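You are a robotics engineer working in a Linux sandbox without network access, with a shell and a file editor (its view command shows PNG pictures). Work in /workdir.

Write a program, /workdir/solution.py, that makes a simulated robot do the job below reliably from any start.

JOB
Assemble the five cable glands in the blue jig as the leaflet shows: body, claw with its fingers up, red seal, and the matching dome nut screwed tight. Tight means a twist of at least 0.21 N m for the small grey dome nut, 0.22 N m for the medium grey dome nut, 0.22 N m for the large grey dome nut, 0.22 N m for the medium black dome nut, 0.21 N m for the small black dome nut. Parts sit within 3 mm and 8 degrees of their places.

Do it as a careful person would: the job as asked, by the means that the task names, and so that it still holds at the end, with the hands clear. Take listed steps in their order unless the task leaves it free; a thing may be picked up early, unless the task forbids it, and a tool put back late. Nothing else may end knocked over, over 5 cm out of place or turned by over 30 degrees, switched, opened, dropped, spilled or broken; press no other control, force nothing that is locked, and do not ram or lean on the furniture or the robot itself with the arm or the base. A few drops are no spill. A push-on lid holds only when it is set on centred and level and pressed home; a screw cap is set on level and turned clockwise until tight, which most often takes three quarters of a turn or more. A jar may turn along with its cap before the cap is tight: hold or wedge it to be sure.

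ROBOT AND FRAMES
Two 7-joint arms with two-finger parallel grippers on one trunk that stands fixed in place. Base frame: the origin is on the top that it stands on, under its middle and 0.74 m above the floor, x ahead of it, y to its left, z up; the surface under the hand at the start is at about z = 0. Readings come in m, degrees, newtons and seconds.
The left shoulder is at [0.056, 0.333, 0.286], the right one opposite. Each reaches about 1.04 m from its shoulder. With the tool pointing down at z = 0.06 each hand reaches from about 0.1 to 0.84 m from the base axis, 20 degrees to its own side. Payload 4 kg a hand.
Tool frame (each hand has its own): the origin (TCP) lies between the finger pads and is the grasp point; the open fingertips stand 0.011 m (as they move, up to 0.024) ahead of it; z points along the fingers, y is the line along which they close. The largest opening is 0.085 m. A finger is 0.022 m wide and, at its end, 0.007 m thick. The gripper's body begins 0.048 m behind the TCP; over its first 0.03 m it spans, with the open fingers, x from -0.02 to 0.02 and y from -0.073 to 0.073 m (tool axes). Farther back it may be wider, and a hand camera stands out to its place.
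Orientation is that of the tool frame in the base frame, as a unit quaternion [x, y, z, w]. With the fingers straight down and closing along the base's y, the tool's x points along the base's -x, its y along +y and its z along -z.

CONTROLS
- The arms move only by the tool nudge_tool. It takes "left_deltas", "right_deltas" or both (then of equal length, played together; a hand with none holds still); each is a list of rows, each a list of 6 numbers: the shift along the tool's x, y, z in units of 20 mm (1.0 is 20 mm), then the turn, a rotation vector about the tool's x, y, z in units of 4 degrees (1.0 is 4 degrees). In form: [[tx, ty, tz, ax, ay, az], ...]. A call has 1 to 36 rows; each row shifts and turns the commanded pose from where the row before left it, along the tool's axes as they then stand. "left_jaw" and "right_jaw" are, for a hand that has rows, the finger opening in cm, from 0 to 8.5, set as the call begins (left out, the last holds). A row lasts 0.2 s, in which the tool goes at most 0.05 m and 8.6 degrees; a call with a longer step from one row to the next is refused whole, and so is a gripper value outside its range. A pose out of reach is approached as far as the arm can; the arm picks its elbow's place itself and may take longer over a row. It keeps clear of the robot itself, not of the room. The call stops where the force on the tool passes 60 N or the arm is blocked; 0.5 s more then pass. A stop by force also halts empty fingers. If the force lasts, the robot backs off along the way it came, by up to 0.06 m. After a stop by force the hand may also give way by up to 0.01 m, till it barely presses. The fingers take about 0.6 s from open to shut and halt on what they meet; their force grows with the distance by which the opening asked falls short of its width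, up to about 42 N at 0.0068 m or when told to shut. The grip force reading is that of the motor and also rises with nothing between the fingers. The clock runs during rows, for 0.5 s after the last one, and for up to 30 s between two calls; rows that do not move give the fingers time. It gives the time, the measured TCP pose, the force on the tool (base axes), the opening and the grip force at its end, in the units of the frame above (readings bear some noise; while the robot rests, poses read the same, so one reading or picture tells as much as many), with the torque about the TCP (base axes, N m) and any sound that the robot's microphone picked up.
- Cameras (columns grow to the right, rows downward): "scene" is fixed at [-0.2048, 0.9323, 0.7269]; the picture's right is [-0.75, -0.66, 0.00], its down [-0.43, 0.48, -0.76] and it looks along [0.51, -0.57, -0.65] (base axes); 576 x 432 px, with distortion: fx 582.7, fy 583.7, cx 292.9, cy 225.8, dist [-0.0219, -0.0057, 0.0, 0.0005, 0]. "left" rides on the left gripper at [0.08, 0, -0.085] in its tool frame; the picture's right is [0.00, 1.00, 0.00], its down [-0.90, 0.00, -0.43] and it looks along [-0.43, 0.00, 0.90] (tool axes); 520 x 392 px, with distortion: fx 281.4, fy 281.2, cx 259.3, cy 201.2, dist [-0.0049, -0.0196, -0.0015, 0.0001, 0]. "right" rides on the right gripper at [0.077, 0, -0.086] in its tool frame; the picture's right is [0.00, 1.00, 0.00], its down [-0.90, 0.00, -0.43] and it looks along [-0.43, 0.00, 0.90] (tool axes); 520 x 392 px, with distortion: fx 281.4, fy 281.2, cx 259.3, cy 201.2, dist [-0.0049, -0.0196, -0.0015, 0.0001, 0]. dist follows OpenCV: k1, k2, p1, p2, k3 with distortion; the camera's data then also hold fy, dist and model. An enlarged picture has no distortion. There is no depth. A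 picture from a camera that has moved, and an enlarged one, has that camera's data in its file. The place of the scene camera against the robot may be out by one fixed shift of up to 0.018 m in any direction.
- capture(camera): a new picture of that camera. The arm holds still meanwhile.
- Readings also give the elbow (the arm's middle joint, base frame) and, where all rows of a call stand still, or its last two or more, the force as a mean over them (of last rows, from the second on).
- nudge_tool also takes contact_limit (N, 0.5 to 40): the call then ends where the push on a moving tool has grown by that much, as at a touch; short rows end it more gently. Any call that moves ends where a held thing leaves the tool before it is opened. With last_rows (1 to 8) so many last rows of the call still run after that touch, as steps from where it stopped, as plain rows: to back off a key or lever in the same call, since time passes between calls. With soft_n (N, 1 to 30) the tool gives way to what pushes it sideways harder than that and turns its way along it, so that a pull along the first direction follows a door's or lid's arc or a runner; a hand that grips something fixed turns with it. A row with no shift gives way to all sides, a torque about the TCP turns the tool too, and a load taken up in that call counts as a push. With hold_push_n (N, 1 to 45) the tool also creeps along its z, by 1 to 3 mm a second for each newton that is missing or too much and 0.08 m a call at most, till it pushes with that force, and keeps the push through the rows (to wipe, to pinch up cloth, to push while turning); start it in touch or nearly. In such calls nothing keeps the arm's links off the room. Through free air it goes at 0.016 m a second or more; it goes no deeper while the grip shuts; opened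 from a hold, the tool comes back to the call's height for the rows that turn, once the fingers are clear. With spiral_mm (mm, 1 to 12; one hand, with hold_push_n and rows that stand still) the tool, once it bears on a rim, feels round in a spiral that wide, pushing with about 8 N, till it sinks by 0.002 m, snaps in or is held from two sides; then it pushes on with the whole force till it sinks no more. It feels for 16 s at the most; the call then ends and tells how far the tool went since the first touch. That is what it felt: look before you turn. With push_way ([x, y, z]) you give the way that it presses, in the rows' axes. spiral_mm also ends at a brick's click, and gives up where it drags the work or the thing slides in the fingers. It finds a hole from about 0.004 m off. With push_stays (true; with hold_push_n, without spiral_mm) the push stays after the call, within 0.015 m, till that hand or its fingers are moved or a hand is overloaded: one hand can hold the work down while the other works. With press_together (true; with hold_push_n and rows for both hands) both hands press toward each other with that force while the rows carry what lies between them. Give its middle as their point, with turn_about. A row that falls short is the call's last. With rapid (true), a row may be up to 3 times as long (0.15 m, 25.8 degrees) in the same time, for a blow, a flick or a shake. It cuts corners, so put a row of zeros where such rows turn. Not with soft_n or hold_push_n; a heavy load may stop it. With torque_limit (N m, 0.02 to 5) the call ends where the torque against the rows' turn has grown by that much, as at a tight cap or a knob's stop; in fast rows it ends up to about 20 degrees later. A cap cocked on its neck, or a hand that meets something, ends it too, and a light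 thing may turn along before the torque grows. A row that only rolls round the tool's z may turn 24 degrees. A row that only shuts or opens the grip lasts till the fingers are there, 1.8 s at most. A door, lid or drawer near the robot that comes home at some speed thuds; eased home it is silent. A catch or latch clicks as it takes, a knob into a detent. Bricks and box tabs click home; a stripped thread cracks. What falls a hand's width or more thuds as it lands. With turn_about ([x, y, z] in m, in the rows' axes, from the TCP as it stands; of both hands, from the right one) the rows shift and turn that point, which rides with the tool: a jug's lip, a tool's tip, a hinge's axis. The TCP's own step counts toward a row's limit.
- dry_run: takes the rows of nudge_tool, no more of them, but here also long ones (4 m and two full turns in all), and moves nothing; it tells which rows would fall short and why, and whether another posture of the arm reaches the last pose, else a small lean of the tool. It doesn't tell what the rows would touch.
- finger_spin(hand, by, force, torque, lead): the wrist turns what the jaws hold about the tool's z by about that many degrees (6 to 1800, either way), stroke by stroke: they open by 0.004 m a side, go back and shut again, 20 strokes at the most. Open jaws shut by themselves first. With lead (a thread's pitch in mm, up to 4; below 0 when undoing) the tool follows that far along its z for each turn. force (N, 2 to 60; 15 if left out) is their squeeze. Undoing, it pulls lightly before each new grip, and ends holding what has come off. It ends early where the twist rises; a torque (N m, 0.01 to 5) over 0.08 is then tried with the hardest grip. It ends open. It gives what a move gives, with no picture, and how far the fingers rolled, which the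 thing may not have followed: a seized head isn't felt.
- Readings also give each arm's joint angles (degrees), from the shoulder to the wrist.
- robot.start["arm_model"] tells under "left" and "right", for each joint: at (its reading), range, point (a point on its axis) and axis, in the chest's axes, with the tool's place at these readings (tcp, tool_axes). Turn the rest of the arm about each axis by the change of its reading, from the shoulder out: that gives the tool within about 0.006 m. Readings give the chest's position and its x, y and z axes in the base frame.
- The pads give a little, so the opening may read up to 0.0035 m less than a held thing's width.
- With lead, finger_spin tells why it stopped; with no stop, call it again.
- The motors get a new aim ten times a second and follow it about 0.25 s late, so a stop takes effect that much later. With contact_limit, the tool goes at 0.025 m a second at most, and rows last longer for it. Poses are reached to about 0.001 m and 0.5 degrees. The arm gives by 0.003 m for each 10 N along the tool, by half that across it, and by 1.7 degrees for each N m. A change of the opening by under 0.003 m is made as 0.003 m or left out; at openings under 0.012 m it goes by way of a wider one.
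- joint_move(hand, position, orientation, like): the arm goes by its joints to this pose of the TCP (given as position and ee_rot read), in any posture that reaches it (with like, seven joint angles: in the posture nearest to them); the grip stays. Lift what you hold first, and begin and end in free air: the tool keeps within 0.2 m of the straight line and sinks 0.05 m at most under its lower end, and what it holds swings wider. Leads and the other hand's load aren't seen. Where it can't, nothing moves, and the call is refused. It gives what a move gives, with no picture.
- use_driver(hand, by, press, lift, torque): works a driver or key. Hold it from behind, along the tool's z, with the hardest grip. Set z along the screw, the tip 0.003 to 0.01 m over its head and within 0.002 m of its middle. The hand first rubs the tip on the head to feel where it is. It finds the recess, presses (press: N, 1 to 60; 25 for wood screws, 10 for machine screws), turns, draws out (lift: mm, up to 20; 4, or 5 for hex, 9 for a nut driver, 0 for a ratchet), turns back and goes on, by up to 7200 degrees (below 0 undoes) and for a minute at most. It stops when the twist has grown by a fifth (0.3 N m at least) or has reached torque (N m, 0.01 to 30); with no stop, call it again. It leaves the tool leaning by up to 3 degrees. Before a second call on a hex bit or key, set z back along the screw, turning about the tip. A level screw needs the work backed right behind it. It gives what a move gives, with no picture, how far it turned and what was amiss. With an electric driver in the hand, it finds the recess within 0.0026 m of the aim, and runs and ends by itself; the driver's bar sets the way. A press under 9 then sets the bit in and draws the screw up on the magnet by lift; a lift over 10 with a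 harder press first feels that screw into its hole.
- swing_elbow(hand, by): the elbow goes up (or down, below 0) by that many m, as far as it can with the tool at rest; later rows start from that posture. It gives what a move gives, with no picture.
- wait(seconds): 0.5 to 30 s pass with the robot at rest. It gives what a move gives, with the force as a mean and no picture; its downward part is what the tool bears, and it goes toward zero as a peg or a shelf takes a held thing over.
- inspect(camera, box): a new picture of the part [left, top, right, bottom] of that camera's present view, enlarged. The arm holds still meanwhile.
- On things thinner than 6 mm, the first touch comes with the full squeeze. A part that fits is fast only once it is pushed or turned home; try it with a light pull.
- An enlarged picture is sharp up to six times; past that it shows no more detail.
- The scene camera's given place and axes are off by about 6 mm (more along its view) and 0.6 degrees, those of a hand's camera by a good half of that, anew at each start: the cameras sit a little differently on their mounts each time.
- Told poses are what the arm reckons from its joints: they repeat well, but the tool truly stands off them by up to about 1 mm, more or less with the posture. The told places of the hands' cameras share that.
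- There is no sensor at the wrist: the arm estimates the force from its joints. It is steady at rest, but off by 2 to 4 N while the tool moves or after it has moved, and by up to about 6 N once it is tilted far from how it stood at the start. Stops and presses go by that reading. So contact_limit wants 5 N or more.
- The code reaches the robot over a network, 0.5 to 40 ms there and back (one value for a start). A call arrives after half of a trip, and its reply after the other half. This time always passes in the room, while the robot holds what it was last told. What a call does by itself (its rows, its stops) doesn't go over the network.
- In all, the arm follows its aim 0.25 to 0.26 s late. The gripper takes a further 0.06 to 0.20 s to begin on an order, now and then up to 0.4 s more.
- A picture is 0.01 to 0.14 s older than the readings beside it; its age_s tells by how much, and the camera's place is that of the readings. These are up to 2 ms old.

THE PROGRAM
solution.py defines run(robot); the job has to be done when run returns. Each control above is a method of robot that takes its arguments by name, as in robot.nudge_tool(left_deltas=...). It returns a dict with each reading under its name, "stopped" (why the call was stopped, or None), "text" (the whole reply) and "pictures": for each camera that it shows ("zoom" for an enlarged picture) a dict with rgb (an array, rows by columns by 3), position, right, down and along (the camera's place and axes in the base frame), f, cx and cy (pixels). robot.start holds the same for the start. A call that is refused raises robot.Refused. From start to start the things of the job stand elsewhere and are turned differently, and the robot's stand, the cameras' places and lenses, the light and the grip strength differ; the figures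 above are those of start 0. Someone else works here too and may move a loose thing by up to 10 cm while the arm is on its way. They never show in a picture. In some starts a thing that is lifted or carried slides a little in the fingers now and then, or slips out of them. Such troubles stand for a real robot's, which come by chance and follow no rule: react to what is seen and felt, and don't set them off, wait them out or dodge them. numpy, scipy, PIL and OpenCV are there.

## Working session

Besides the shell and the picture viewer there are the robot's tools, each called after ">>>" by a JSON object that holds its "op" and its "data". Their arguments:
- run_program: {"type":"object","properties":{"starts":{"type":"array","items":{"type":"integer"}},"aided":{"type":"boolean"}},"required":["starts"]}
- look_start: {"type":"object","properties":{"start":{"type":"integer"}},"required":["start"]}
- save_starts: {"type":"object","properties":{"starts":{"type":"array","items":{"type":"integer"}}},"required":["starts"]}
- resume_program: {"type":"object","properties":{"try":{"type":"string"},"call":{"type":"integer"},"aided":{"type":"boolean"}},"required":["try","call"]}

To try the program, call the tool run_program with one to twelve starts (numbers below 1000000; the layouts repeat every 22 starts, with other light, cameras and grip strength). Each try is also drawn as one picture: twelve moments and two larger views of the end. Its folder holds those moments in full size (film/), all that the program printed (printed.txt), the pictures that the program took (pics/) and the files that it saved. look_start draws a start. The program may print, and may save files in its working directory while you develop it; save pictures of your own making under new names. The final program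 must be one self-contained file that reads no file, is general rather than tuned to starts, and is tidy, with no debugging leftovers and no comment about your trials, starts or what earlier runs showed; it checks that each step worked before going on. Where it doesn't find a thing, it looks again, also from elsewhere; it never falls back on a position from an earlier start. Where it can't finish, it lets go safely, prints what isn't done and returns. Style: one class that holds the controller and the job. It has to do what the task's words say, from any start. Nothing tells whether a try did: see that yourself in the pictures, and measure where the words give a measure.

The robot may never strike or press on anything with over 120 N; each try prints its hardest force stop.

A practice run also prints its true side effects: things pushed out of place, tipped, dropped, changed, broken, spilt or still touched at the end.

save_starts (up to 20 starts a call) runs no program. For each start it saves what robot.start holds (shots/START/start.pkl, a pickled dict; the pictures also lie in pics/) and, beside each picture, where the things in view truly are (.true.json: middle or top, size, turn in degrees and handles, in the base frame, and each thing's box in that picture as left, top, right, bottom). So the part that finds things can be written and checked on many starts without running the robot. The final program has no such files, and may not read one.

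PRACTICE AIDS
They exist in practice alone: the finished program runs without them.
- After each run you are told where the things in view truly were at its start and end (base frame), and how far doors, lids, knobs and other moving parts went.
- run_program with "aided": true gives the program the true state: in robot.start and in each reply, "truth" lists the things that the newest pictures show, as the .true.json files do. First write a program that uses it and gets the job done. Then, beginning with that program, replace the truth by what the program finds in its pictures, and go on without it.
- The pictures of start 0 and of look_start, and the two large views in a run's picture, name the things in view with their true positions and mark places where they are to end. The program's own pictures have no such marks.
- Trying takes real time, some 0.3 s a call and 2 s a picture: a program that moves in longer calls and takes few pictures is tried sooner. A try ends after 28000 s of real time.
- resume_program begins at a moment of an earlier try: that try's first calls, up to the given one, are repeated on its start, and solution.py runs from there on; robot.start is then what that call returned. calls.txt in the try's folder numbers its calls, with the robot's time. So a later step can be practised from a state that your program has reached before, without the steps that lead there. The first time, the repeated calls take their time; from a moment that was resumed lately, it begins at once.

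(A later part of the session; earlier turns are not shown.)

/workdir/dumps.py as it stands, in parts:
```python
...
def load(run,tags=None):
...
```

```bash
cd /workdir; sed -n 1,380p src/f_job.py
```

```text
    # ---- finding the loose parts

    def notice(self, view):
        """Enters the upright loose parts that a picture shows among the known parts, and returns them."""
        found = []
        for part in find_parts(view):
            top = part.centre + HEIGHT[part.kind] * UP
            sight = top + unit(view.eye - top) * np.linspace(0, 0.25, 26)[:, None]
            over_jig = (abs((sight[:4] - self.jig.centre) @ self.jig.turn) < [0.03, 0.2, 1]).all(1).any()
            if over_jig or self.fixture_gap(sight).min() < 0 or self.in_clutter(part):
                continue
            rivals = [other for other in self.parts if overlap(part, other)]
            if all(part.evidence > other.evidence - 0.03 for other in rivals):
                self.parts = without(self.parts, *rivals) + [part]
                found.append(part)
        return found

    def in_clutter(self, part):
        return any(np.linalg.norm(part.centre[:2] - centre) < radius - 0.02 for centre, radius, _ in self.clutter)

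    def lookouts(self, turn=0):
        """Points round the jig whose surroundings together cover the work place; turn varies them."""
        points = []
        for row, ys in zip((0.19, 0, -0.21), ((0.21, -0.02, -0.26), (-0.26, -0.02, 0.21), (0.21, -0.02, -0.26))):
            for y in ys:
                point = self.jig.centre + self.jig.turn @ (np.array([row, y, 0]) + 0.05 * np.sign(turn) * yawed(turn)[0])
                outward = (point - SHOULDER) * [1, 1, 0]
                points.append(point + unit(outward) * max(0.12 - np.linalg.norm(outward), 0))
        return points

    def survey(self, turn=0):
        """Looks over the whole work place for parts, boards and other things; turn varies the points of view."""
        views = []
        for point in self.lookouts(turn):
            if self.face(point, 0.4, yaw=bearing_of(point) + wrap(turn, 180)):
                view = self.picture(point, LOOKOUT)
                self.notice(view)
                if not turn:
                    self.looks.append(SimpleNamespace(point=point, pose=self.aim, view=view))
                    self.dump("survey", view, self.jig, point=point)
                    views.append(self.picture())
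        if views:
            self.boards, self.clutter = find_furniture(views, self.jig, self.parts)
            self.parts = [part for part in self.parts if not self.in_clutter(part)
                          and self.fixture_gap(part.centre[None] + HEIGHT[part.kind] * UP)[0] > 0]
            self.first_places = [part.centre for part in self.parts]
        self.note("survey", " ".join(f"{p.kind}{p.size}{'b' * p.black}({p.centre[0]:.3f},{p.centre[1]:.3f}):{p.score:.2f}" for p in sorted(self.parts, key=lambda p: (p.kind, p.size))))
        self.note("furniture", np.array(self.boards), [(c.round(3), round(r, 3)) for c, r, _ in self.clutter])

    def search_around(self, point):
        for turn in (-50, 50):
            if self.face(point * [1, 1, 0], 0.36, yaw=bearing_of(point) + turn):
                self.notice(self.picture(point * [1, 1, 0], 0.18))

    def look_closely(self, part):
        """Puts what a close picture shows in the place of a known part. Returns the view and the parts in it."""
        near = self.face(part.centre + 0.01 * UP, 0.21, slant=5)
        self.parts = without(self.parts, part)
        view = self.picture(part.centre, 0.1) if near else None
        seen = self.notice(view) if near else []
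        self.note("look", part.kind, part.size, part.centre[:2], " ".join(f"{p.kind}{p.size}{'b' * p.black}:{p.score:.2f}" for p in seen), near and "slant %.0f" % np.degrees(np.arccos(unit(view.eye - part.centre)[2])))
        return view, seen

    def surplus(self):
        """The known loose parts of which there are more than the pockets need, so that some may be misjudged."""
        known = [sort_of(part) for part in self.parts]
        needed = [sort for pocket in self.pockets for sort in needs_of(pocket)]
        return [part for part in self.parts if known.count(sort_of(part)) > needed.count(sort_of(part))]

    def locate(self, wanted):
        """An upright loose part like the wanted one, freshly seen from close by, or None."""
        def suits(part):
            return sort_of(part) == sort_of(wanted)

        for turn in (None, 70, 200):
            if turn:
                self.survey(turn)
            for part in self.surplus():
                if not any(map(suits, self.parts)):
                    self.look_closely(part)
            for _ in range(6):
                likely = max(filter(suits, self.parts), key=lambda part: part.score, default=None)
                if likely is None:
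                    break
                wanted.centre = likely.centre
                view, seen = self.look_closely(likely)
                part = next(filter(suits, seen), None)
                if part is None:
                    self.search_around(likely.centre)
                elif np.linalg.norm(part.centre - likely.centre) < 0.02 and self.refine(part, view, 0.002) > 0.45:
                    return part
        return None

    def screened(self, view, things):
        """The view, with a test of which points the fingers or the things hide in it."""
        position, turn = view.tool
        width = self.state["left_grip_width"]

        def hidden(points):
            local, eye = (points - position) @ turn, (view.eye - position) @ turn
            rays = local[:, None] + (eye - local)[:, None] * np.linspace(0.01, 0.8, 40)[:, None]
            gone = ((abs(rays[..., 0]) < 0.012) & (abs(rays[..., 1]) > width / 2 + 0.0005)
                    & (rays[..., 2] < fingertip(width) + 0.001) & (rays[..., 2] > -0.1)).any(1)
            for thing in things:
                if len(points) and np.linalg.norm(points[0] - thing.centre) < 0.1:
                    gone |= covered(shape(thing.kind, thing.size), (points - thing.centre) @ thing.turn,
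                                    (view.eye - thing.centre) @ thing.turn)
            return gone

        view.hidden = hidden
        return view

    def view_of(self, thing, others=()):
        """An enlarged picture of a thing that the others may partly hide."""
        view = self.picture(thing.centre + 0.015 * thing.turn[:, 2], 1.35 * (girth(thing) + 0.016))
        return self.screened(view, without(others, thing))

    def refine(self, thing, view, reach):
        """Corrects the place of an upright thing by a picture. Returns how well it shows."""
        self.dump("refine", view, thing, held=self.held and dict(vars(self.held)))
        centre, turn, score = fit([view], outline_of(thing), thing.centre, thing.turn, level_freedoms(thing, reach))
        self.note("  refine", thing.kind, "%.2f" % score, (centre - thing.centre)[:2] * 1000, "off", self.off)
        if score > 0.45:
            thing.centre, thing.turn = centre, turn
        return score

    def familiar(self):
        """The known things, without loose ones that have turned up since the first survey: those may be mislaid parts."""
        return without(self.things(), *(part for part in self.parts if all(
            np.linalg.norm(part.centre - place) > 0.008 for place in self.first_places)))

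    def unexplained_view(self, part, point, half_width, before=None):
        """An enlarged picture whose edges are dimmed or blanked where they can't be those of a mislaid part."""
        view = self.screened(self.picture(point, half_width), self.familiar())
        height, width = view.rgb.shape[:2]
        known = np.zeros((height, width), np.uint8)
        for thing in self.familiar():
            points = thing.centre + contour(thing.kind, thing.size, thing.turn.T @ (view.eye - thing.centre))[0] @ thing.turn.T
            radius = round(0.001 * view.focus[0] / np.linalg.norm(view.eye - thing.centre))
            for pixel in np.rint(project(view, points)).clip(-99, 999).astype(int).tolist():
                cv2.circle(known, pixel, radius, 1, -1)
        table = on_plane(view, np.dstack(np.mgrid[:height, :width][::-1]).reshape(-1, 2), 0.015).reshape(height, width, 3)
        sights = table[::4, ::4, None] + unit(view.eye - table[::4, ::4, None]) * np.linspace(0, 0.25, 8)[:, None]
        blocked = cv2.resize((self.fixture_gap(sights).min(2) < -0.006).astype(np.uint8), (width, height))
        red, blue = hue_of(cv2.GaussianBlur(view.rgb, (0, 0), 1), table_colour(view, point))
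        foreign = red < 0.35 if part.kind == "seal" else (red > 0.5) | (blue > 0.55)
        possible = 1 - (blocked | cv2.erode(foreign.astype(np.uint8), np.ones((7, 7))))
        if before:
            possible &= changes(view.rgb, sample(before.rgb, project(before, table)))
        view.unexplained = possible * (1 - known.astype(np.float32))
        view.edges = view.edges * (possible * (1 - known.astype(np.float32) / 2))[..., None]
        return view

    def takers(self, part, point, reach):
        """The pockets within reach of a point whose next part is of this sort."""
        return [pocket for pocket in self.pockets if takes(pocket, part) and np.linalg.norm((pocket.centre - point)[:2]) < reach]

    def ranked(self, part, views, seeds, fitted=()):
        """The poses fitted from the seeds or before, best first, without those at which a known part of its kind stands."""
        poses = [*fitted, *(fit_freely(views, part, *seed) for seed in seeds)]
        twins = [middle_of(thing) for thing in self.familiar() if thing.kind == part.kind]
        return sorted((pose for pose in poses if all(np.linalg.norm(pose[0] + HEIGHT[part.kind] / 2 * pose[1][:, 2] - twin) > 0.012
                                                     for twin in twins)), key=lambda pose: -pose[2])

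    def examine(self, part, look):
        """Repeats a look of the first survey and seeks a part among what has changed. Returns whether it is there."""
        if self.fly(*look.pose):
            return False
        wide = self.unexplained_view(part, look.point, LOOKOUT, look.view)
        seeds = [(*pose, wide.eye) for height in (0.014, 0.045)
                 for pose in distinct(likely_poses(wide, part, look.point + height * UP, 320, 0.00125), part, 8)]
        poses = self.ranked(part, [wide], seeds)
        self.note("examine", part.kind, part.size, look.point, [(p[0].round(3).tolist(), round(tilt_of(p[1])), round(p[2], 2)) for p in poses[:3]])
        self.dump("examine", wide, part, point=look.point)
        for _ in range(3):
            if not poses or poses[0][2] < 0.42:
                break
            here = [pose for pose in poses if np.linalg.norm((pose[0] - poses[0][0])[:2]) < 0.04]
            poses = without(poses, *here)
            if self.pin_down(part, here, [wide]):
                return True
        return False

    def pin_down(self, part, poses, views=()):
        """Settles a part's pose by two close pictures, from poses that are guessed or seen. Returns whether it shows."""
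        for slant, turn in ((8, 0), (30, 120)):
            point = poses[0][0] + HEIGHT[part.kind] / 2 * poses[0][1][:, 2]
            eye = views[-1].eye if views else point + UP
            point = eye + (point - eye) * (eye[2] - np.clip(point[2], 0.008, 0.06 if views else 0.03)) / (eye - point)[2]
            if not self.face(point, 0.2, yaw=yaw_of(self.aim[1]) + turn if turn else None, slant=slant):
                return False
            view = self.unexplained_view(part, point, 0.07)
            views = [*views, view]
            seeds = [(*pose[:2], eye) for pose in distinct(poses, part, 3)]
            seeds += [(*pose, view.eye) for height in (0.014, 0.04)
                      for pose in distinct(likely_poses(view, part, point * [1, 1, 0] + height * UP, 192, 0.0008), part, 8)]
            pockets = self.takers(part, point, 0.04)
            seeds += [(pocket.centre + SEAT[part.kind] * UP, pocket.turn, view.eye) for pocket in pockets]
            wedged = [fit_wedged(views, part, pocket.stack[0]) for pocket in pockets if part.kind == "claw"]
            poses = self.ranked(part, views, seeds, wedged)
            self.note("  close", [(p[0].round(3).tolist(), round(tilt_of(p[1])), round(p[2], 2)) for p in distinct(poses, part, 3)])
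            self.dump("close", view, part, point=point, n=len(views), best=poses[:1])
            if not poses or poses[0][2] < 0.38:
                return False
        centre, turn, _ = poses[0]
        middle = centre + HEIGHT[part.kind] / 2 * turn[:, 2]
        poses = [poses[0], fit_freely(views, part, *flipped(part, centre, turn), view.eye)]
        if abs(turn[2, 2]) > 0.85 and middle[2] < HEIGHT[part.kind]:
            poses += fit_standing(views, part, middle)
        centre, turn, score = max(poses, key=lambda pose: pose[2])
        lowest = (centre + skin(part.kind, part.size) @ turn.T)[:, 2].min()
        self.note("  pinned", centre, "tilt %.0f" % tilt_of(turn), "%.2f" % score, "low %.1f" % (1000 * lowest))
        if score < (0.44 if self.takers(part, middle, 0.008) else 0.5) or lowest < -0.004:
            return False
        part.centre, part.turn, part.score, part.evidence = centre, turn, score, 0.0
        return True

    # ---- planning grasps

    def strain(self, poses, opening, skip=(), rises=(0, 0.02, HOVER), slanting=False):
        """How awkward each tool pose is, with the upright or slanting way down to it; infinite where it can't be had."""
        positions, turns = stacked(poses)
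        ways = way_back(turns) if slanting else UP
        joints, cost = joints_for(positions, turns)
        cost = np.maximum(cost, joints_for(positions + rises[-1] * ways, turns)[1])
        hull = hand_hull(opening)
        for rise in rises:
            free = np.isfinite(cost)
            if free.any():
                gap = self.clearance((positions + rise * ways)[free], turns[free], hull, skip)
                cost[free] += np.where(gap > 0.0015, np.maximum(1 - gap / 0.008, 0) ** 2 * 2, np.inf)
        return cost + abs(joints[:, 6]) / 300

    def plan_seat(self, part, grasp, pocket):
        """Cost and rotation of the best way to put a part, held in a grasp, in its place in a pocket."""
        turns = [pocket.turn @ yawed(angle) for angle in range(0, 360, 60 if part.kind == "body" else 15)]
        foot = pocket.centre + (SEAT[part.kind] + DROP[part.kind]) * UP
        cost = self.strain([tool_pose(grasp, foot, turn) for turn in turns], grip_width(part) + 0.01, [part] + pocket.stack)
        return cost.min(), turns[int(cost.argmin())]

    def plan_grasp(self, part, pocket=None):
        """The best way to take an upright part, and whether that also serves to fit it in the pocket; or None."""
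        flat = heading_of(part.turn) + 90
        angles = np.arange(0, 360, 10)
        on_corners = (angles % 60 > 0) & (part.kind == "nut")
        width, options = grip_width(part), []
        for lean in (0, 12, -12, 20, -20, -26, -30, 30, -33, -36, -40, 40, -46, -55, 55):
            if options and min(option.cost for option in options) < (lean / 20) ** 2:
                break
            grasps = [grasp_of(part, flat + angle, lean, 0.0105 * high) for angle, high in zip(angles, on_corners)]
            poses = [tool_pose(grasp, part.centre, part.turn) for grasp in grasps]
            for gap, penalty in ((0.014, 0), (0.01, 0.4), (0.006, 1.5)):
                cost = self.strain(poses, width + gap, [part], slanting=True) + penalty + (lean / 20) ** 2 + 4 * on_corners
                for i in np.argsort(cost)[:3]:
                    if np.isfinite(cost[i]):
                        onward = self.plan_seat(part, grasps[i], pocket)[0] if pocket and abs(lean) <= 20 else np.inf
                        options.append(SimpleNamespace(cost=cost[i] + min(onward, 8), grasp=grasps[i], width=width,
                                                       opening=width + gap, direct=onward < 8))
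        best = min(options, key=lambda option: option.cost, default=None)
        self.note("  plan", best and ("%.2f" % best.cost, round(best.opening - width, 3), best.direct, round(upright_lean(best.grasp))))
        return best

    def plan_rescue(self, part):
        """The best way to take a part in any attitude so that it can be turned toward upright, or None."""
        axis = part.turn[:, 2]
        yaws = np.degrees(np.arctan2(axis[1], axis[0])) + np.add.outer([0, 180], [0, 15, -15, 30, -30, 90]).ravel()
        if abs(axis[2]) > 0.85:
            yaws = heading_of(part.turn) + 90 + np.arange(0, 360, 60 if part.kind in HEXAGONAL else 20)
        options = []
        for height, depth in product((0.0135, 0.005, 0.024), (0.006, 0.003, 0.001)):
            for yaw, lean in product(yaws, range(-60, 61, 10) if height < HEIGHT[part.kind] - 0.002 else ()):
                grasp, width = loose_grasp(part, yaw, lean, height, depth)
                pose = tool_pose(grasp, part.centre, part.turn)
                remaining = max(upright_lean(grasp) - 65, -upright_lean(grasp) - 45, 0)
                tried = sum(np.linalg.norm(pose[0] - p) < 0.004 and np.linalg.norm(pose[1] - r) < 0.3 for p, r in self.rescues)
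                cost = (remaining / 5 + (lean / 40) ** 2 + 15 * abs(grasp[1][1, 2])
                        + 400 * (0.006 - depth) + (height != 0.0135) + 3 * tried)
                if width > 0.008 and (pose[0] + hand_hull(width)[:, :3] @ pose[1].T)[:, 2].min() > 0.0015:
                    options.append(SimpleNamespace(cost=cost, grasp=grasp, width=width, pose=pose))
        best = None
        for gap, penalty in ((0.014, 0), (0.007, 1.5)) if options else ():
            opening = 2 * girth(part) * (1.155 if part.kind in HEXAGONAL and abs(axis[2]) <= 0.85 else 1) + gap
            cost = self.strain([option.pose for option in options], opening, slanting=True)
            cost += [option.cost + penalty for option in options]
            for i in np.argsort(cost):
                if cost[i] >= (best.cost if best else np.inf):
                    break
                # Shutting, the fingers may push loose parts aside, but had better not take a fitted one along.
                shut = partial(self.clearance, *stacked([options[i].pose]), hand_hull(options[i].width))
                total = cost[i] + (0 if shut(self.parts)[0] > 0.0005 else 6 if shut(self.things())[0] > 0.0005 else np.inf)
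                if total < (best.cost if best else np.inf):
                    best = SimpleNamespace(**{**vars(options[i]), "cost": total, "opening": opening})
        self.note("  rescue", best and ("%.2f" % best.cost, round(best.width, 4), round(best.opening, 3), round(upright_lean(best.grasp)), best.grasp[0].round(3).tolist()))
        return best

    def plan_rest(self, part):
        """Tool pose that puts the held part on a free spot of the table, as near upright as it can be."""
        xs, ys = np.meshgrid(np.arange(-0.22, 0.2, 0.03), np.arange(-0.3, 0.25, 0.03))
        spots = self.jig.centre + np.c_[xs.ravel(), ys.ravel(), 0 * xs.ravel()] @ self.jig.turn.T
        room = self.clearance(spots + 0.004 * UP, np.tile(np.eye(3), (len(spots), 1, 1)), np.zeros((1, 4)), table=False)
        reach = np.linalg.norm((spots - SHOULDER)[:, :2], axis=1)
        effort = 3 * np.linalg.norm(spots - self.aim[0], axis=1) + 60 * np.maximum(0.06 - room, 0) + 20 * np.maximum(0.28 - reach, 0)
        choice = [i for i in np.argsort(effort)[:40] if room[i] > girth(part) + 0.008]
        points = part.grasp[0] + skin(part.kind, part.size) @ part.grasp[1].T
        middle = part.grasp[0] + HEIGHT[part.kind] / 2 * part.grasp[1][:, 2]
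        upright = upright_lean(part.grasp)
        for lean in sorted([np.clip(upright, -75, 75), *range(-75, 76, 5)], key=lambda lean: abs(wrap(lean - upright))) if choice else ():
            down = -facing(0, lean)[2]
            height = max((points @ down).max(), (hand_hull(part.width)[:, :3] @ down).max() + 0.002)
            turns = [facing(yaw, lean) for yaw in range(0, 360, 20)]
            poses = [(spots[i] - turn @ middle * [1, 1, 0] + height * UP, turn) for i in choice for turn in turns]
            cost = self.strain(poses, part.width + 0.01) + np.repeat(effort[choice], len(turns))
            for i in np.argsort(cost)[:6]:
                if np.isfinite(cost[i]) and self.route(poses[i][0] + self.carry_height() * UP, poses[i][1]) is not None:
                    self.note("  set down", poses[i][0], "tilt", round(wrap(lean - upright)), "lean %.0f" % lean, "%.1f" % cost[i])
                    return poses[i]
        return None

    # ---- picking and placing

    def lower(self, position, slow):
        """Goes down to a position, the last stretch slowly and watching for a touch. Returns the height left."""
        if self.aim[0][2] > position[2] + slow + 0.002:
            if self.move(position + slow * UP):
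                return self.aim[0][2] - position[2]
        self.move(position, step=0.004, contact_limit=TOUCH)
        self.note("  lower", "left %.1f" % ((self.pose()[0][2] - position[2]) * 1000), (self.pose()[0] - position)[:2] * 1000, self.state["left_contact_force"], self.state["stopped"])
        return self.pose()[0][2] - position[2] if self.state["stopped"] else 0.0

    def feel_in(self):
        """Feels round with the held part on a rim until it sinks in."""
        before = self.pose()[0]  # DEV
        self.follow([], hold_push_n=TOUCH, spiral_mm=3, push_way=(-self.aim[1][2]).tolist())
        self.aim = self.pose()
        self.note("  feel", (self.aim[0] - before) * 1000, self.state["left_contact_force"], self.state["stopped"], self.state["text"][:300])

    def rise(self, height=HOVER):
        return self.move(self.aim[0] + height * UP, step=0.02)

    def pick(self, part, plan):
        """Grips a part if it is still where it was seen. Returns whether it is held."""
        position, turn = tool_pose(plan.grasp, part.centre, part.turn)
        hover = position + HOVER * way_back(turn)
        if self.fly(hover, turn):
            return False
        self.grip(plan.opening)
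        if any(part is other for other in self.parts):
            view = self.view_of(part, self.things())
            centre, _, score = fit([view], outline_of(part), part.centre, part.turn, level_freedoms(part, 0.005))
            self.note("  hover", "%.2f" % score, (centre - part.centre) @ turn[:, :2] * 1000, "off", self.off)
            if score < 0.4 or np.linalg.norm(centre - part.centre) > 0.0022 + 0.003 * np.hypot(*turn[:2, 2]):
                self.mislay(part)
                return False
        held = self.lower(position, HOVER) < 0.002 and self.take_hold(part, plan.width)
        if not held:
            self.grip(plan.opening)
        if self.move(hover, step=0.02) and held and self.track() is None or not held:
            self.mislay(part)
        return self.held is part

    def take_hold(self, part, width):
        """Shuts the fingers on a part and notes how it shows between them. Returns whether it is held."""
        for further in (0, 0.0035, 0.007, 0.0105):
            self.grip(width - SQUEEZE[part.kind] - further)
            if self.state["left_gripper_force"] > FIRM:
                break
        view = self.view_of(part, self.things())
        position, turn = view.tool
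        askew = np.cross(part.turn[:, 2], turn[:, 1]) * -(part.turn[:, 2] @ turn[:, 1])
        middle = middle_of(part) - turn[:, 1] * ((middle_of(part) - position) @ turn[:, 1])
        part.turn = spin(askew) @ part.turn
        part.centre = middle - HEIGHT[part.kind] / 2 * part.turn[:, 2]
        freedoms = level_freedoms(part, 0.003, 6 if tilt_of(part.turn) < 5 else 30)
        centre, rotation, score = fit([view], outline_of(part), part.centre, part.turn, freedoms)
        self.note("  grip", "%.1f" % ((self.state["left_grip_width"] - width) * 1000), self.state["left_gripper_force"], "%.2f" % score, (centre - part.centre) @ turn[:, :2] * 1000)
        self.dump("grip", view, part, fitted=(centre, rotation, score))
        loose = any(part is stray for stray in self.strays)
        as_expected = abs(self.state["left_grip_width"] - width) < (0.012 if loose else 0.003) and score > (0.15 if loose else 0.3)
        if not as_expected or self.state["left_gripper_force"] < FIRM:
            return False
```

```bash
cd /workdir; sed -n 380,729p src/f_job.py
```

```text
            return False
        part.trace = traced(view, outline_of(part, 0.0005), centre, rotation)
        part.look = turn.T @ (centre - position), turn.T @ rotation
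        likely = 0.4 * part.centre + 0.6 * (centre - SEEMING[part.kind] * turn[:, 0])
        part.grasp = part.look[0] + turn.T @ (likely - centre) * [1, 0, 1], part.look[1]
        part.width, part.slid = max(width, self.state["left_grip_width"]), 0.0
        self.parts, self.held = without(self.parts, part), part
        return True

    def track(self, others=()):
        """Looks how far the held part has slid in the fingers and allows for that. Returns None where it is gone."""
        part = self.held
        position, turn = self.pose()
        part.centre, part.turn = position + turn @ part.look[0], turn @ part.look[1]
        if self.state["left_grip_width"] < self.opening + 0.0008 or self.state["left_gripper_force"] < FIRM / 4:
            return None
        view = self.view_of(part, others)
        position, turn = view.tool
        part.centre, part.turn = position + turn @ part.look[0], turn @ part.look[1]
        self.dump("track", view, part, others=[(o.kind, o.size, o.centre, o.turn) for o in others])
        pitch = swing(turn[:, 1], 25, position + turn[:, 2] * (fingertip(part.width) - 0.004) - part.centre)
        across, along = shift(turn[:, 0], 0.006), shift(turn[:, 2], 0.007)
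        roll = [swing(part.turn[:, 2], 25)] * (part.kind == "body")
        nearby = np.array([across, along, pitch] + roll) * 0.08
        best = fit([view], lambda eye: part.trace, part.centre, part.turn, nearby)
        for sweep in ([along] + roll, [along, pitch] + roll, [across, along, pitch]):
            if best[2] < (0.85 if roll else 0.7):
                centre, rotation, _ = fit([view], lambda eye: part.trace, part.centre, part.turn, sweep)
                other = fit([view], lambda eye: part.trace, centre, rotation, nearby)
                best = other if other[2] > best[2] + 0.05 else best
        centre, rotation, score = best
        slide = np.linalg.norm(centre - part.centre + skin(part.kind, part.size) @ (rotation - part.turn).T, axis=1).max()
        self.note("  track", "%.2f" % score, "%.1f" % (slide * 1000), "off", self.off, *([(centre - part.centre) @ turn * 1000, Rotation.from_matrix(rotation @ part.turn.T).as_rotvec(degrees=True) @ turn, "w %.1f" % ((self.state["left_grip_width"] - part.width) * 1000)] if slide > 0.001 or score < 0.5 else []))
        if score < 0.4:
            slide = 0.005
        elif slide < 0.0005:
            slide = 0.0
        else:
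            look = turn.T @ (centre - position), turn.T @ rotation
            part.grasp, part.look = (part.grasp[0] + look[0] - part.look[0], look[1]), look
        part.centre, part.turn, part.slid = position + turn @ part.grasp[0], turn @ part.grasp[1], part.slid + slide
        return slide

    def carry_height(self):
        tops = [part.centre[2] + HEIGHT[part.kind] for pocket in self.pockets for part in pocket.stack]
        return max([HEIGHT["body"]] + tops) + 0.012

    def route(self, position, turn):
        """Poses that take the held part to a pose, low over the other things, or None."""
        hull = self.hull()
        lowest = (self.aim[0] + hull[:, :3] @ self.aim[1].T)[:, 2].min()
        start = self.aim[0] + max(self.carry_height() - lowest, 0) * UP
        for extra, pace in product((0, 0.015, 0.04, 0.1, 0.2), (1, 0.3, 3)):
            lifted = start + extra * UP, self.aim[1]
            way = arc(lifted, (position + extra * UP, turn), pace) or [lifted]
            gaps = self.clearance(*stacked(way), hull)
            joints, cost = joints_for(*stacked(way))
            steady = np.isfinite(cost).all() and abs(np.diff(joints, axis=0)).max(initial=0) < 60
            if steady and gaps.min() > min(0.008, gaps[0] - 0.001, gaps[-1] - 0.001):
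                self.note("  carry", extra, pace, len(way), "gap %.3f" % gaps.min())
                return between(self.aim, lifted, 0.02) + way + between(way[-1], (position, turn))
        return None

    def carry(self, position, turn):
        """Takes the held part to a pose. Returns why it stopped short, or None."""
        way = self.route(position, turn)
        if way is None:
            self.note("  carry by joints")
            return self.rise() or self.fly(position + 0.06 * UP, turn) or self.move(position)
        return self.follow(way)

    def release(self):
        part, self.held = self.held, None
        self.grip(part.width + 0.01)
        self.rise()

    def mislay(self, part):
        """Notes that a part is somewhere near its last place, in an unknown attitude."""
        self.note("  MISLAID", part.kind, part.size, part.centre, self.state["stopped"])
        self.held, self.parts, self.strays = None, without(self.parts, part), without(self.strays, part) + [part]

    def set_down(self):
        """Puts the held part on a free spot of the table."""
        part = self.held
        for attempt in range(6):
            position, turn = self.plan_rest(part) or (self.aim[0] * [1, 1, 0], self.aim[1])
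            trouble = self.carry(position + self.carry_height() * UP, turn)
            slide = self.track()
            if slide is None:
                return self.mislay(part)
            if trouble:
                self.clutter.append((position[:2], 0.02, 0.0))
                position = self.aim[0] * [1, 1, 0]
            if trouble and attempt < 5 or slide > 0.002 and attempt < 3:
                continue
            left = self.lower(position - 0.0005 * UP, self.carry_height())
            slide = self.track()
            if slide is None or left < 0.008:
                break
            self.clutter.append((part.centre[:2], 0.02, 0.03))
        self.release()
        if slide is None or slide > 0.003 or left > 0.004 or tilt_of(part.turn) > 5 or any(part is stray for stray in self.strays):
            return self.mislay(part)
        part.centre, part.turn = part.centre * [1, 1, 0], yawed(heading_of(part.turn))
        self.parts.append(part)

    def aside(self, position, turn, support):
        """A place near a tool pose from which the camera looks as straight down on the support as it can."""
        offset = (position + turn @ self.mount.eye - support.centre) * [1, 1, 0]
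        places = position - offset * np.linspace(0.8, 0, 7)[:, None]
        far_edge = support.centre * [1, 1, 0] + 0.03 * UP + (girth(support) + 0.008) * unit(offset)
        cut_off = project(self.mount, (far_edge - places) @ turn)[:, 1] < 5
        cost = self.strain([(place, turn) for place in places], self.held.width, rises=(0,))
        return places[int(np.argmin(np.minimum(cost, 99) - np.arange(7)[::-1] / 2 + 20 * cut_off))]

    def insert(self, pocket):
        """Puts the held part in its place in the pocket and lets go, or else sets it down."""
        part = self.held
        support = {"body": pocket, "seal": pocket.stack and pocket.stack[-1]}.get(part.kind) or pocket.stack[0]
        for _ in range(4):
            strain, rotation = self.plan_seat(part, part.grasp, pocket)
            if not np.isfinite(strain) or part.slid > 0.0025:
                break
            position, turn = tool_pose(part.grasp, support.centre * [1, 1, 0] + self.carry_height() * UP, rotation)
            trouble = self.carry(self.aside(position, turn, support), turn)
            slide = self.track()
            if slide is None:
                return self.mislay(part)
            if trouble or slide > 0.001:
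                continue
            self.note("  aside", "%.0f" % np.degrees(np.arccos(unit(self.aim[0] + turn @ self.mount.eye - support.centre - 0.03 * UP)[2])))
            if self.refine(support, self.view_of(support, [pocket, part] + pocket.stack), 0.002) < 0.45 and not pocket.in_doubt:
                pocket.in_doubt = True
                break
            foot = support.centre * [1, 1, 0] + (SEAT[part.kind] + DROP[part.kind]) * UP
            position, turn = tool_pose(part.grasp, foot, rotation)
            self.move(position + (self.carry_height() - foot[2]) * UP, turn)
            left = self.lower(position, MOUTH[part.kind] - foot[2] + (0.015 if part.kind in HEXAGONAL else 0.005))
            if abs(foot[2] + left - MOUTH[part.kind]) < 0.0025:
                self.feel_in()
            slide = self.track([pocket] + pocket.stack)
            entered = part.centre[2] < MOUTH[part.kind] - 0.001 and tilt_of(part.turn) < 8
            # A nut that is round the seal may have caught the thread, and would lift the gland out of the jig.
            if slide is None or entered or part.kind == "nut" and part.centre[2] < SEAT["seal"] + HEIGHT["seal"] - 0.004:
                self.release()
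                part.centre, part.turn = foot - DROP[part.kind] * UP, rotation
                pocket.in_doubt = not self.seated(part, pocket)
                return pocket.stack.append(part)
            pocket.in_doubt = True
        return self.set_down()

    def seated(self, part, pocket):
        """Whether a slanting picture shows a part level in its place."""
        view = self.view_of(part, [pocket] + pocket.stack)
        self.dump("seated", view, part)
        centre, rotation, level = fit([view], outline_of(part), part.centre, part.turn, level_freedoms(part, 0.003, 15))
        if level > 0.45:
            part.turn = rotation
        _, turn, leaning = fit([view], outline_of(part), part.centre, part.turn,
                               level_freedoms(part, 0.004)[:2] + [swing((1, 0, 0), 10), swing((0, 1, 0), 10)])
        self.note("  seated", part.kind, part.size, "%.2f" % level, (centre - part.centre) @ self.aim[1][:, :2] * 1000, "tilt %.1f" % tilt_of(turn), "%.2f" % leaning)
        return level > 0.45 and np.linalg.norm(centre - part.centre) < 0.0023 and (tilt_of(turn) < 6 or leaning < level + 0.02)

    def disturbed(self, pocket):
        """Whether a fresh look finds the topmost part in a pocket out of its place."""
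        part = pocket.stack[-1]
        return self.face(middle_of(part), 0.16, slant=30) and not self.seated(part, pocket)

    # ---- screwing

    def plan_stroke(self, pocket, nut):
        """Lean, starting yaw and sweep of the best clockwise stroke on the nut's flats, or None."""
        flat = heading_of(nut.turn) + 90
        yaws = flat - np.arange(0, 360, 10)
        options = []
        for lean in (0, 12, -12, 18, -18, 24, -24):
            poses = [tool_pose(grasp_of(nut, yaw, lean), nut.centre * [1, 1, 0] + (SEAT["nut"] - SINK) * UP, nut.turn)
                     for yaw in yaws]
            cost = self.strain(poses, grip_width(nut) * 1.155 + 0.008, pocket.stack, rises=(0,))
            for first, sweep in product(range(0, 36, 6), (60, 120, 180)):
                worst = np.roll(cost, -first)[:sweep // 10 + 1].max()
                options.append((worst + 300 / sweep + (lean / 15) ** 2, lean, yaws[first], sweep))
        best = min(options)
        self.note("  stroke", best)
        return best[1:] if np.isfinite(best[0]) else None

    def tighten(self, pocket):
        """Screws the nut down, stroke by stroke, until the twist ends a stroke and at once the next. Returns whether so."""
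        nut = pocket.stack[-1]
        plan = self.plan_stroke(pocket, nut)
        if not plan:
            return False
        lean, first, sweep = plan
        clear = grip_width(nut) * 1.155 + 0.008
        grasp = grasp_of(nut, 0, lean)[0], facing(0, lean).T
        turned, stops, tight = (SEAT["nut"] - nut.centre[2]) / PITCH * 360, 0, False

        def pose_at(yaw):
            foot = nut.centre * [1, 1, 0] + (SEAT["nut"] - PITCH * min(turned, TRAVEL) / 360) * UP
            return tool_pose(grasp, foot, yawed(yaw))

        def swept(start, end, step):
            count = int(abs(end - start) / (step if lean == 0 else min(step, 8)) + 0.999)
            return [pose_at(yaw) for yaw in np.linspace(start, end, count + 1)]

        position, turn = pose_at(first)
        self.grip(clear)
        if self.fly(position + HOVER * UP, turn) or self.lower(position, 0.025) > 0.003:
            self.rise()
            return False
        start = end = first
        for _ in range(2 * TRAVEL // sweep):
            self.settle()
            self.grip(grip_width(nut) - SQUEEZE["nut"])
            width = self.state["left_grip_width"] - grip_width(nut)  # DEV
            if self.state["left_grip_width"] < grip_width(nut) - 0.003:
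                break
            options = {"hold_push_n": 5} if turned < 170 else {}
            step = 4 if stops else 8 if options or turned + sweep > TRAVEL - 180 else 16
            stopped = self.follow(swept(start, first - sweep, step)[1:], torque_limit=TWIST, **options)
            end = first - sweep / 2 + wrap(yaw_of(self.pose()[1]) - first + sweep / 2)
            turned += start - end
            stops = stops + 1 if "torque" in (stopped or "") else 0
            tight = stops > 1 and start - end < 25 and turned > TRAVEL / 2
            self.note("  turn", round(turned), "w %.1f" % (width * 1000), "z %.1f" % ((self.pose()[0] - pose_at(end)[0])[2] * 1000), (self.pose()[0] - pose_at(end)[0])[:2] * 1000, self.state["left_contact_force"], self.state["left_ft_torque"][2], stopped and stopped[:40])
            self.grip(clear)
            if options or stopped:
                self.aim = self.pose()
            start = end + 60 * ((first + 3 - end) // 60)
            if tight or stops > 3 or self.follow(swept(end, start, 22)):
                break
        self.grip(clear)
        self.rise()
        nut.centre[2], nut.turn = SEAT["nut"] - SINK * (1 if tight else min(turned / TRAVEL, 1)), yawed(end - 90)
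        return self.seated(nut, pocket) and tight

    # ---- the whole job

    def make_room(self, part):
        """Moves the nearest other loose part away from one that the fingers can't get at."""
        others = sorted(without(self.parts, part), key=lambda other: np.linalg.norm(other.centre - part.centre))
        for other in others[:2]:
            plan = np.linalg.norm(other.centre - part.centre) < 0.09 and self.plan_grasp(other)
            if plan:
                self.clutter.append((middle_of(part)[:2], 0.02, 0.0))
                return self.pick(other, plan) and self.set_down()
        return None

    def recover(self, part):
        """One step toward having a mislaid part in its place or upright on the table."""
        looks = sorted(self.looks, key=lambda look: np.linalg.norm(look.point - part.centre))
        guesses = [(part.centre, part.turn)]
        if part.kind == "claw":
            pockets = without(self.takers(part, part.centre, 0.12), *self.takers(part, part.centre, 0.03))
            guesses += [(pocket.centre + SEAT["claw"] * UP, pocket.turn) for pocket in pockets]
        if any(self.pin_down(part, [guess]) for guess in guesses) or any(self.examine(part, look) for look in looks):
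            self.parts = [other for other in self.parts if np.linalg.norm(middle_of(other) - middle_of(part)) > 0.008]
            height = np.clip(part.centre[2], SEAT["nut"] - SINK, MOUTH["nut"]) if part.kind == "nut" else SEAT[part.kind]
            seats = [(pocket.centre + height * UP, pocket.stack) for pocket in self.pockets if takes(pocket, part)]
            for foot, group in seats + [(part.centre * [1, 1, 0], self.parts)]:
                if tilt_of(part.turn) < 6 and np.linalg.norm((part.centre - foot) / [0.0045, 0.0045, 0.0025]) < 1:
                    part.centre[2], part.turn = min(foot[2], SEAT[part.kind]), yawed(heading_of(part.turn))
                    group.append(part)
                    self.note("RECOVERED", part.kind, part.size, part.centre)
                    break
            else:
                plan = self.plan_rescue(part)
                if not plan:
                    return self.make_room(part)
                self.rescues.append(plan.pose)
                return self.pick(part, plan) and self.set_down()
        self.strays = without(self.strays, part)
        return None

    def advance(self, pocket):
        """One try at the next step for a pocket."""
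        if pocket.in_doubt and pocket.stack:
            if self.disturbed(pocket):
                self.mislay(pocket.stack.pop())
            pocket.in_doubt = False
        elif len(pocket.stack) == len(KINDS):
            pocket.tight = self.tighten(pocket)
            if not pocket.tight:
                pocket.tries += TRIES // 6
                self.mislay(pocket.stack.pop())
            self.note("TIGHT", pocket.size, pocket.black, pocket.tight)
        else:
            kind, size, black = needs_of(pocket)[0]
            wanted = SimpleNamespace(kind=kind, size=size, black=black, centre=pocket.centre, turn=np.eye(3))
            part = self.locate(wanted)
            plan = part and self.plan_grasp(part, pocket)
            if not part:
                pocket.tries += TRIES // 3
                self.mislay(wanted)
            elif not plan:
                self.make_room(part)
            elif self.pick(part, plan):
                self.insert(pocket) if plan.direct else self.set_down()
            self.note("STEP", kind, pocket.size, pocket.black, len(pocket.stack) > KINDS.index(kind))

    def work(self):
        """Serves the pockets, mislaid parts first, until each gland is tight or has had all its tries."""
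        rescues = 0
        while self.state["t"] < TIME_LIMIT:
            unfinished = [pocket for pocket in self.pockets if not pocket.tight and pocket.tries < TRIES]
            if self.strays and rescues < 8:
                rescues += 1
                self.recover(self.strays[-1])
            elif unfinished:
                rescues, self.strays = 0, []
                pocket = min(unfinished, key=lambda pocket: (not pocket.in_doubt, ROUND[len(pocket.stack)], -pocket.size, -len(pocket.stack)))
                pocket.tries += 1
                self.advance(pocket)
            else:
                break

    def undone(self):
        """What is left to do, in words, after a last look at each finished gland."""
        for pocket in self.pockets:
            gland = f"the {SIZES[pocket.size]} {'black' if pocket.black else 'grey'} gland"
            if len(pocket.stack) < len(KINDS):
                yield f"{gland} lacks its {', '.join(KINDS[len(pocket.stack):])}"
            elif not pocket.tight:
                yield f"{gland} is not screwed tight"
            elif self.disturbed(pocket):
                yield f"{gland} no longer shows in its pocket"

    def assemble(self):
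        """Does the whole job, takes the hand clear and prints what is not done."""
        if not self.park_right_arm():
            undone = ["no gland is assembled: the right arm could not be moved out of the way"]
        elif not self.find_jig():
            undone = ["no gland is assembled: the jig's pockets were not found"]
        else:
            try:
                self.survey()
                self.work()
            except (self.robot.Refused, ValueError, np.linalg.LinAlgError) as error:
                self.note("CRASH", __import__("traceback").format_exc())
                print("Stopped early:", error)
                self.let_go()
            undone = list(self.undone())
            self.rise(0.08)
        print("Not done: " + "; ".join(undone) + "." if undone else "All five glands are assembled and tight.")

    def let_go(self):
        """Lowers a held part until it rests on something, and opens the fingers."""
        if self.held:
            self.lower(self.aim[0] * [1, 1, 0], 0.08)
            self.release()
```

```bash
cd /workdir; ls runs/038_start100/pics | head -8; python3 - <<'E'
import json,glob,numpy as np
def show(run,a,b):
    calls={int(l.split()[0]):l.strip() for l in open(f'runs/{run}/calls.txt')}
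    fs=sorted(glob.glob(f'runs/{run}/pics/*.json'))
    print(len(fs),fs[40:42])
    print(open(fs[40]).read()[:600])
show('038_start100',0,0)
E
cat du.py; cat cmp.py
```

```text
000_left.json
000_left.png
000_right.json
000_right.png
000_scene.json
000_scene.png
002_left.json
002_left.png
222 ['runs/038_start100/pics/065_left.json', 'runs/038_start100/pics/068_zoom.json']
{"position": [0.1032, -0.0359, 0.3889], "right": [-0.9651, -0.2618, 0.0], "down": [-0.2362, 0.8709, 0.4311], "along": [-0.1128, 0.416, -0.9023], "f": 281.4, "cx": 259.3, "cy": 201.2, "fy": 281.2, "dist": [-0.0049, -0.0196, -0.0015, 0.0001, 0], "model": "radial", "age_s": 0.03}
import sys,re
for r in sys.argv[1:]:
    L=[l.split() for l in open(f"runs/{r}/calls.txt")]
    t=[float(l[1]) for l in L]
    c="".join("J" if l[3]=="joint_move" else l[3][0] for l in L)
    print("==",r)
    for m in re.finditer(r"nJn{20,}",c):
        print(m.start()+1,t[m.start()],":"," ".join("%.1f"%(t[i]-t[i-1]) for i in range(m.start(),m.end())))
import sys,difflib
def rd(r):
    L=[l.split() for l in open(f"runs/{r}/calls.txt")]
    t=[float(l[1]) for l in L]
    return [(int(l[0]),t[i],t[i]-(t[i-1] if i else 0),l[3][0] if l[3]!="joint_move" else "J"," ".join(l[4:])) for i,l in enumerate(L)]
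for s in (100,101):
    a,b=rd(f"038_start{s}"),rd(f"039_start{s}")
    print("==",s,set(x[4] for x in a))
    m=difflib.SequenceMatcher(None,"".join(x[3] for x in a),"".join(x[3] for x in b),autojunk=False)
    for op,i,j,k,l in m.get_opcodes():
        if op!="equal": print(op,"call",a[min(i,len(a)-1)][:2],"".join(x[3] for x in a[i:j])[:50],"| t",b[min(k,len(b)-1)][1],"".join(x[3] for x in b[k:l])[:50])
```

```bash
cd /workdir; cat > poses.py <<'E'
import json,glob,sys,numpy as np
run,a,b=sys.argv[1],int(sys.argv[2]),int(sys.argv[3])
calls={int(l.split()[0]):l.strip() for l in open(f'runs/{run}/calls.txt')}
P={int(f.split('/')[-1].split('_')[0]):f for f in glob.glob(f'runs/{run}/pics/*.json')}
for i in range(a,b+1):
    s=calls[i]
    if i in P:
        d=json.load(open(P[i])); s+=f"  cam {d['position']} along {d['along']}"
    print(s)
E
python3 poses.py 038_start100 90 135; python3 poses.py 038_start101 380 410; python3 cmp.py
```

```text
90 114.5 s inspect  cam [0.4289, 0.4744, 0.216] along [-0.2295, -0.1362, -0.9638]
91 116.0 s nudge_tool
92 117.1 s nudge_tool
93 117.1 s inspect  cam [0.533, 0.4976, 0.1572] along [-0.5885, -0.1498, -0.7945]
94 120.4 s joint_move
95 120.4 s inspect
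96 123.7 s joint_move
97 124.6 s nudge_tool  cam [0.5234, 0.4954, 0.1131] along [-0.5892, -0.1501, -0.7939]
98 124.7 s inspect
99 127.9 s nudge_tool
100 128.8 s nudge_tool  cam [0.3265, 0.3942, 0.162] along [-0.5221, -0.3036, -0.797]
101 128.8 s inspect  cam [0.3266, 0.3943, 0.1617] along [-0.5233, -0.3042, -0.796]
102 130.1 s nudge_tool
103 132.0 s nudge_tool
104 134.0 s joint_move
105 134.0 s inspect
106 141.4 s joint_move  cam [0.375, 0.4211, 0.1211] along [-0.5233, -0.3046, -0.7958]
107 141.4 s inspect
108 156.1 s joint_move
109 156.2 s inspect  cam [0.3756, 0.4202, 0.1671] along [-0.5216, -0.304, -0.7972]
110 164.5 s joint_move
111 165.6 s nudge_tool
112 165.7 s inspect  cam [0.1311, 0.5227, 0.1672] along [-0.5819, -0.58, -0.5701]
113 168.7 s nudge_tool
114 170.2 s nudge_tool
115 170.3 s inspect  cam [0.0057, 0.5676, 0.1254] along [0.1893, -0.8036, -0.5643]
116 171.5 s nudge_tool
117 175.6 s nudge_tool
118 175.6 s inspect
119 176.8 s nudge_tool  cam [0.0113, 0.5418, 0.0811] along [0.1895, -0.8042, -0.5634]
120 176.8 s inspect
121 177.1 s inspect
122 178.1 s nudge_tool
123 178.8 s nudge_tool  cam [0.1286, 0.5946, 0.2135] along [-0.151, -0.5617, -0.8135]
124 180.3 s nudge_tool
125 180.4 s inspect
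126 181.6 s nudge_tool  cam [-0.0577, 0.5002, 0.164] along [0.826, -0.0009, -0.5636]
127 182.7 s nudge_tool
128 182.8 s inspect
129 193.4 s joint_move  cam [0.0695, 0.4999, 0.2161] along [0.2558, 0.069, -0.9643]
130 193.5 s inspect
131 203.4 s joint_move
132 204.3 s nudge_tool
133 204.3 s inspect  cam [0.069, 0.6248, 0.1439] along [0.002, -0.7152, -0.6989]
134 207.6 s nudge_tool
135 208.7 s nudge_tool
380 464.1 s nudge_tool  cam [-0.0678, 0.5364, 0.0779] along [0.3938, -0.6794, -0.6192]
381 465.2 s nudge_tool
382 465.2 s inspect
383 466.1 s nudge_tool  cam [0.0039, 0.7358, 0.138] along [0.135, -0.773, -0.6199]
384 467.2 s nudge_tool
385 467.3 s inspect  cam [0.0038, 0.7354, 0.078] along [0.1354, -0.7736, -0.619]
386 471.2 s joint_move
387 471.2 s inspect
388 474.7 s joint_move
389 475.8 s nudge_tool  cam [0.024, 0.6671, 0.2163] along [-0.0011, -0.4278, -0.9039]
390 475.9 s inspect
391 478.4 s joint_move
392 478.5 s inspect  cam [0.0235, 0.7324, 0.1476] along [0.0001, -0.6107, -0.7918]
393 487.4 s joint_move
394 487.4 s inspect
395 503.9 s joint_move
396 503.9 s inspect  cam [0.0237, 0.7228, 0.1028] along [-0.0001, -0.6114, -0.7913]
397 512.2 s joint_move
398 512.2 s inspect
399 523.9 s joint_move  cam [0.3117, 0.2722, 0.1629] along [-0.5899, 0.1591, -0.7917]
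400 523.9 s inspect  cam [0.3117, 0.2723, 0.1629] along [-0.5898, 0.1592, -0.7917]
401 537.6 s joint_move
402 537.6 s inspect
403 539.9 s joint_move
404 540.6 s nudge_tool  cam [0.3371, 0.2658, 0.1322] along [-0.59, 0.1591, -0.7915]
405 540.6 s inspect
406 543.6 s nudge_tool
407 544.6 s nudge_tool  cam [0.3363, 0.266, 0.1785] along [-0.5879, 0.1596, -0.793]
408 544.6 s inspect
409 545.8 s nudge_tool  cam [0.3949, 0.2517, 0.2161] along [-0.4143, 0.1092, -0.9035]
410 548.7 s nudge_tool
== 100 {''}
delete call (104, 134.0) J | t 135.2 
replace call (106, 141.4) J | t 139.4 n
insert call (108, 156.1)  | t 140.6 nn
delete call (117, 175.6) ni | t 155.8 
delete call (211, 305.5) iinnninni | t 282.2 
delete call (223, 318.4) ninninniinnninn | t 288.5 
insert call (322, 438.6)  | t 396.1 inn
insert call (326, 441.6)  | t 401.4 iJiJ
insert call (327, 445.6)  | t 408.6 inninniinnninniJi
insert call (365, 491.6)  | t 478.1 JiJninninnininnn
delete call (510, 716.5) n | t 725.1 
delete call (533, 741.1) n | t 750.0 
delete call (750, 1117.8) JiJiJiJninnin | t 1127.3 
insert call (821, 1248.3)  | t 1225.8 nnn
== 101 {''}
insert call (310, 366.8)  | t 367.5 innninniJiJninninni
delete call (386, 471.2) JiJniJiJiJiJiJiJiJninninniinnninni | t 495.3 
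delete call (422, 558.7) nnnnnnnnnnnnnnnnnnnnnnnnnnnnnnnnnnnnnnnnnnnnnnnnnn | t 498.0 
insert call (817, 1273.6)  | t 927.6 iJiJninninniinnninninJnnnnnnnnnnnnnnnnnnnnnnnnnnnn
```

```bash
cd /workdir; cat > poses.py <<'E'
import json,glob,sys,numpy as np
run,a,b=sys.argv[1],int(sys.argv[2]),int(sys.argv[3])
calls={int(l.split()[0]):l.strip() for l in open(f'runs/{run}/calls.txt')}
fs=sorted(glob.glob(f'runs/{run}/pics/*.json'),key=lambda f:int(f.split('/')[-1].split('_')[0]))[3:]
cs=[i for i in calls if calls[i].split()[3] in('inspect','capture')]
print(len(fs),len(cs))
P=dict(zip(cs,fs))
for i in range(a,b+1):
    s=calls[i]
    if i in P:
        d=json.load(open(P[i])); s+=f"  {P[i].split('/')[-1][:-5]} cam {d['position']} along {d['along']}"
    print(s)
E
python3 poses.py 038_start100 90 135; python3 poses.py 038_start101 380 410
```

```text
219 219
90 114.5 s inspect  106_zoom cam [0.375, 0.4211, 0.1211] along [-0.5233, -0.3046, -0.7958]
91 116.0 s nudge_tool
92 117.1 s nudge_tool
93 117.1 s inspect  109_zoom cam [0.3756, 0.4202, 0.1671] along [-0.5216, -0.304, -0.7972]
94 120.4 s joint_move
95 120.4 s inspect  112_zoom cam [0.1311, 0.5227, 0.1672] along [-0.5819, -0.58, -0.5701]
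96 123.7 s joint_move
97 124.6 s nudge_tool
98 124.7 s inspect  115_zoom cam [0.0057, 0.5676, 0.1254] along [0.1893, -0.8036, -0.5643]
99 127.9 s nudge_tool
100 128.8 s nudge_tool
101 128.8 s inspect  119_zoom cam [0.0113, 0.5418, 0.0811] along [0.1895, -0.8042, -0.5634]
102 130.1 s nudge_tool
103 132.0 s nudge_tool
104 134.0 s joint_move
105 134.0 s inspect  123_zoom cam [0.1286, 0.5946, 0.2135] along [-0.151, -0.5617, -0.8135]
106 141.4 s joint_move
107 141.4 s inspect  126_zoom cam [-0.0577, 0.5002, 0.164] along [0.826, -0.0009, -0.5636]
108 156.1 s joint_move
109 156.2 s inspect  129_zoom cam [0.0695, 0.4999, 0.2161] along [0.2558, 0.069, -0.9643]
110 164.5 s joint_move
111 165.6 s nudge_tool
112 165.7 s inspect  133_zoom cam [0.069, 0.6248, 0.1439] along [0.002, -0.7152, -0.6989]
113 168.7 s nudge_tool
114 170.2 s nudge_tool
115 170.3 s inspect  136_zoom cam [0.0685, 0.6084, 0.099] along [0.0033, -0.712, -0.7021]
116 171.5 s nudge_tool
117 175.6 s nudge_tool
118 175.6 s inspect  140_zoom cam [0.335, 0.2032, 0.147] along [-0.6681, 0.2411, -0.704]
119 176.8 s nudge_tool
120 176.8 s inspect  142_zoom cam [0.3364, 0.2081, 0.1474] along [-0.684, 0.1898, -0.7044]
121 177.1 s inspect  143_zoom cam [0.3363, 0.2081, 0.1473] along [-0.6841, 0.19, -0.7042]
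122 178.1 s nudge_tool
123 178.8 s nudge_tool
124 180.3 s nudge_tool
125 180.4 s inspect  147_zoom cam [0.3937, 0.1899, 0.1073] along [-0.6843, 0.191, -0.7038]
126 181.6 s nudge_tool
127 182.7 s nudge_tool
128 182.8 s inspect  150_zoom cam [0.3942, 0.1898, 0.1529] along [-0.6829, 0.1899, -0.7055]
129 193.4 s joint_move
130 193.5 s inspect  153_zoom cam [0.1707, 0.2931, 0.2132] along [0.0748, 0.0692, -0.9948]
131 203.4 s joint_move
132 204.3 s nudge_tool
133 204.3 s inspect  157_zoom cam [0.2637, 0.1882, 0.126] along [-0.683, 0.4623, -0.5655]
134 207.6 s nudge_tool
135 208.7 s nudge_tool
210 210
380 464.1 s nudge_tool
381 465.2 s nudge_tool
382 465.2 s inspect  424_zoom cam [0.3399, 0.275, 0.1411] along [-0.6012, 0.1019, -0.7926]
383 466.1 s nudge_tool
384 467.2 s nudge_tool
385 467.3 s inspect  427_zoom cam [0.34, 0.275, 0.1865] along [-0.5994, 0.1016, -0.794]
386 471.2 s joint_move
387 471.2 s inspect  429_zoom cam [0.1432, 0.5834, 0.2166] along [0.2144, -0.374, -0.9023]
388 474.7 s joint_move
389 475.8 s nudge_tool
390 475.9 s inspect  432_zoom cam [0.0562, 0.5991, 0.1278] along [0.6383, -0.3202, -0.7]
391 478.4 s joint_move
392 478.5 s inspect  434_zoom cam [0.1448, 0.5812, 0.2093] along [0.2167, -0.3728, -0.9022]
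393 487.4 s joint_move
394 487.4 s inspect  437_zoom cam [0.143, 0.4833, 0.198] along [0.5004, 0.2918, -0.8151]
395 503.9 s joint_move
396 503.9 s inspect  439_zoom cam [0.2827, 0.7238, 0.3926] along [-0.213, -0.3738, -0.9027]
397 512.2 s joint_move
398 512.2 s inspect  441_zoom cam [0.1596, 0.6439, 0.2079] along [-0.1133, -0.4169, -0.9019]
399 523.9 s joint_move
400 523.9 s inspect  444_zoom cam [0.0466, 0.5765, 0.183] along [0.6903, 0.187, -0.6989]
401 537.6 s joint_move
402 537.6 s inspect  446_zoom cam [0.1497, 0.6477, 0.2164] along [0.0009, -0.435, -0.9004]
403 539.9 s joint_move
404 540.6 s nudge_tool
405 540.6 s inspect  449_zoom cam [0.1322, 0.7103, 0.1402] along [0.0975, -0.6007, -0.7936]
406 543.6 s nudge_tool
407 544.6 s nudge_tool
408 544.6 s inspect  452_zoom cam [0.1339, 0.7004, 0.0955] along [0.0976, -0.6004, -0.7937]
409 545.8 s nudge_tool
410 548.7 s nudge_tool
```

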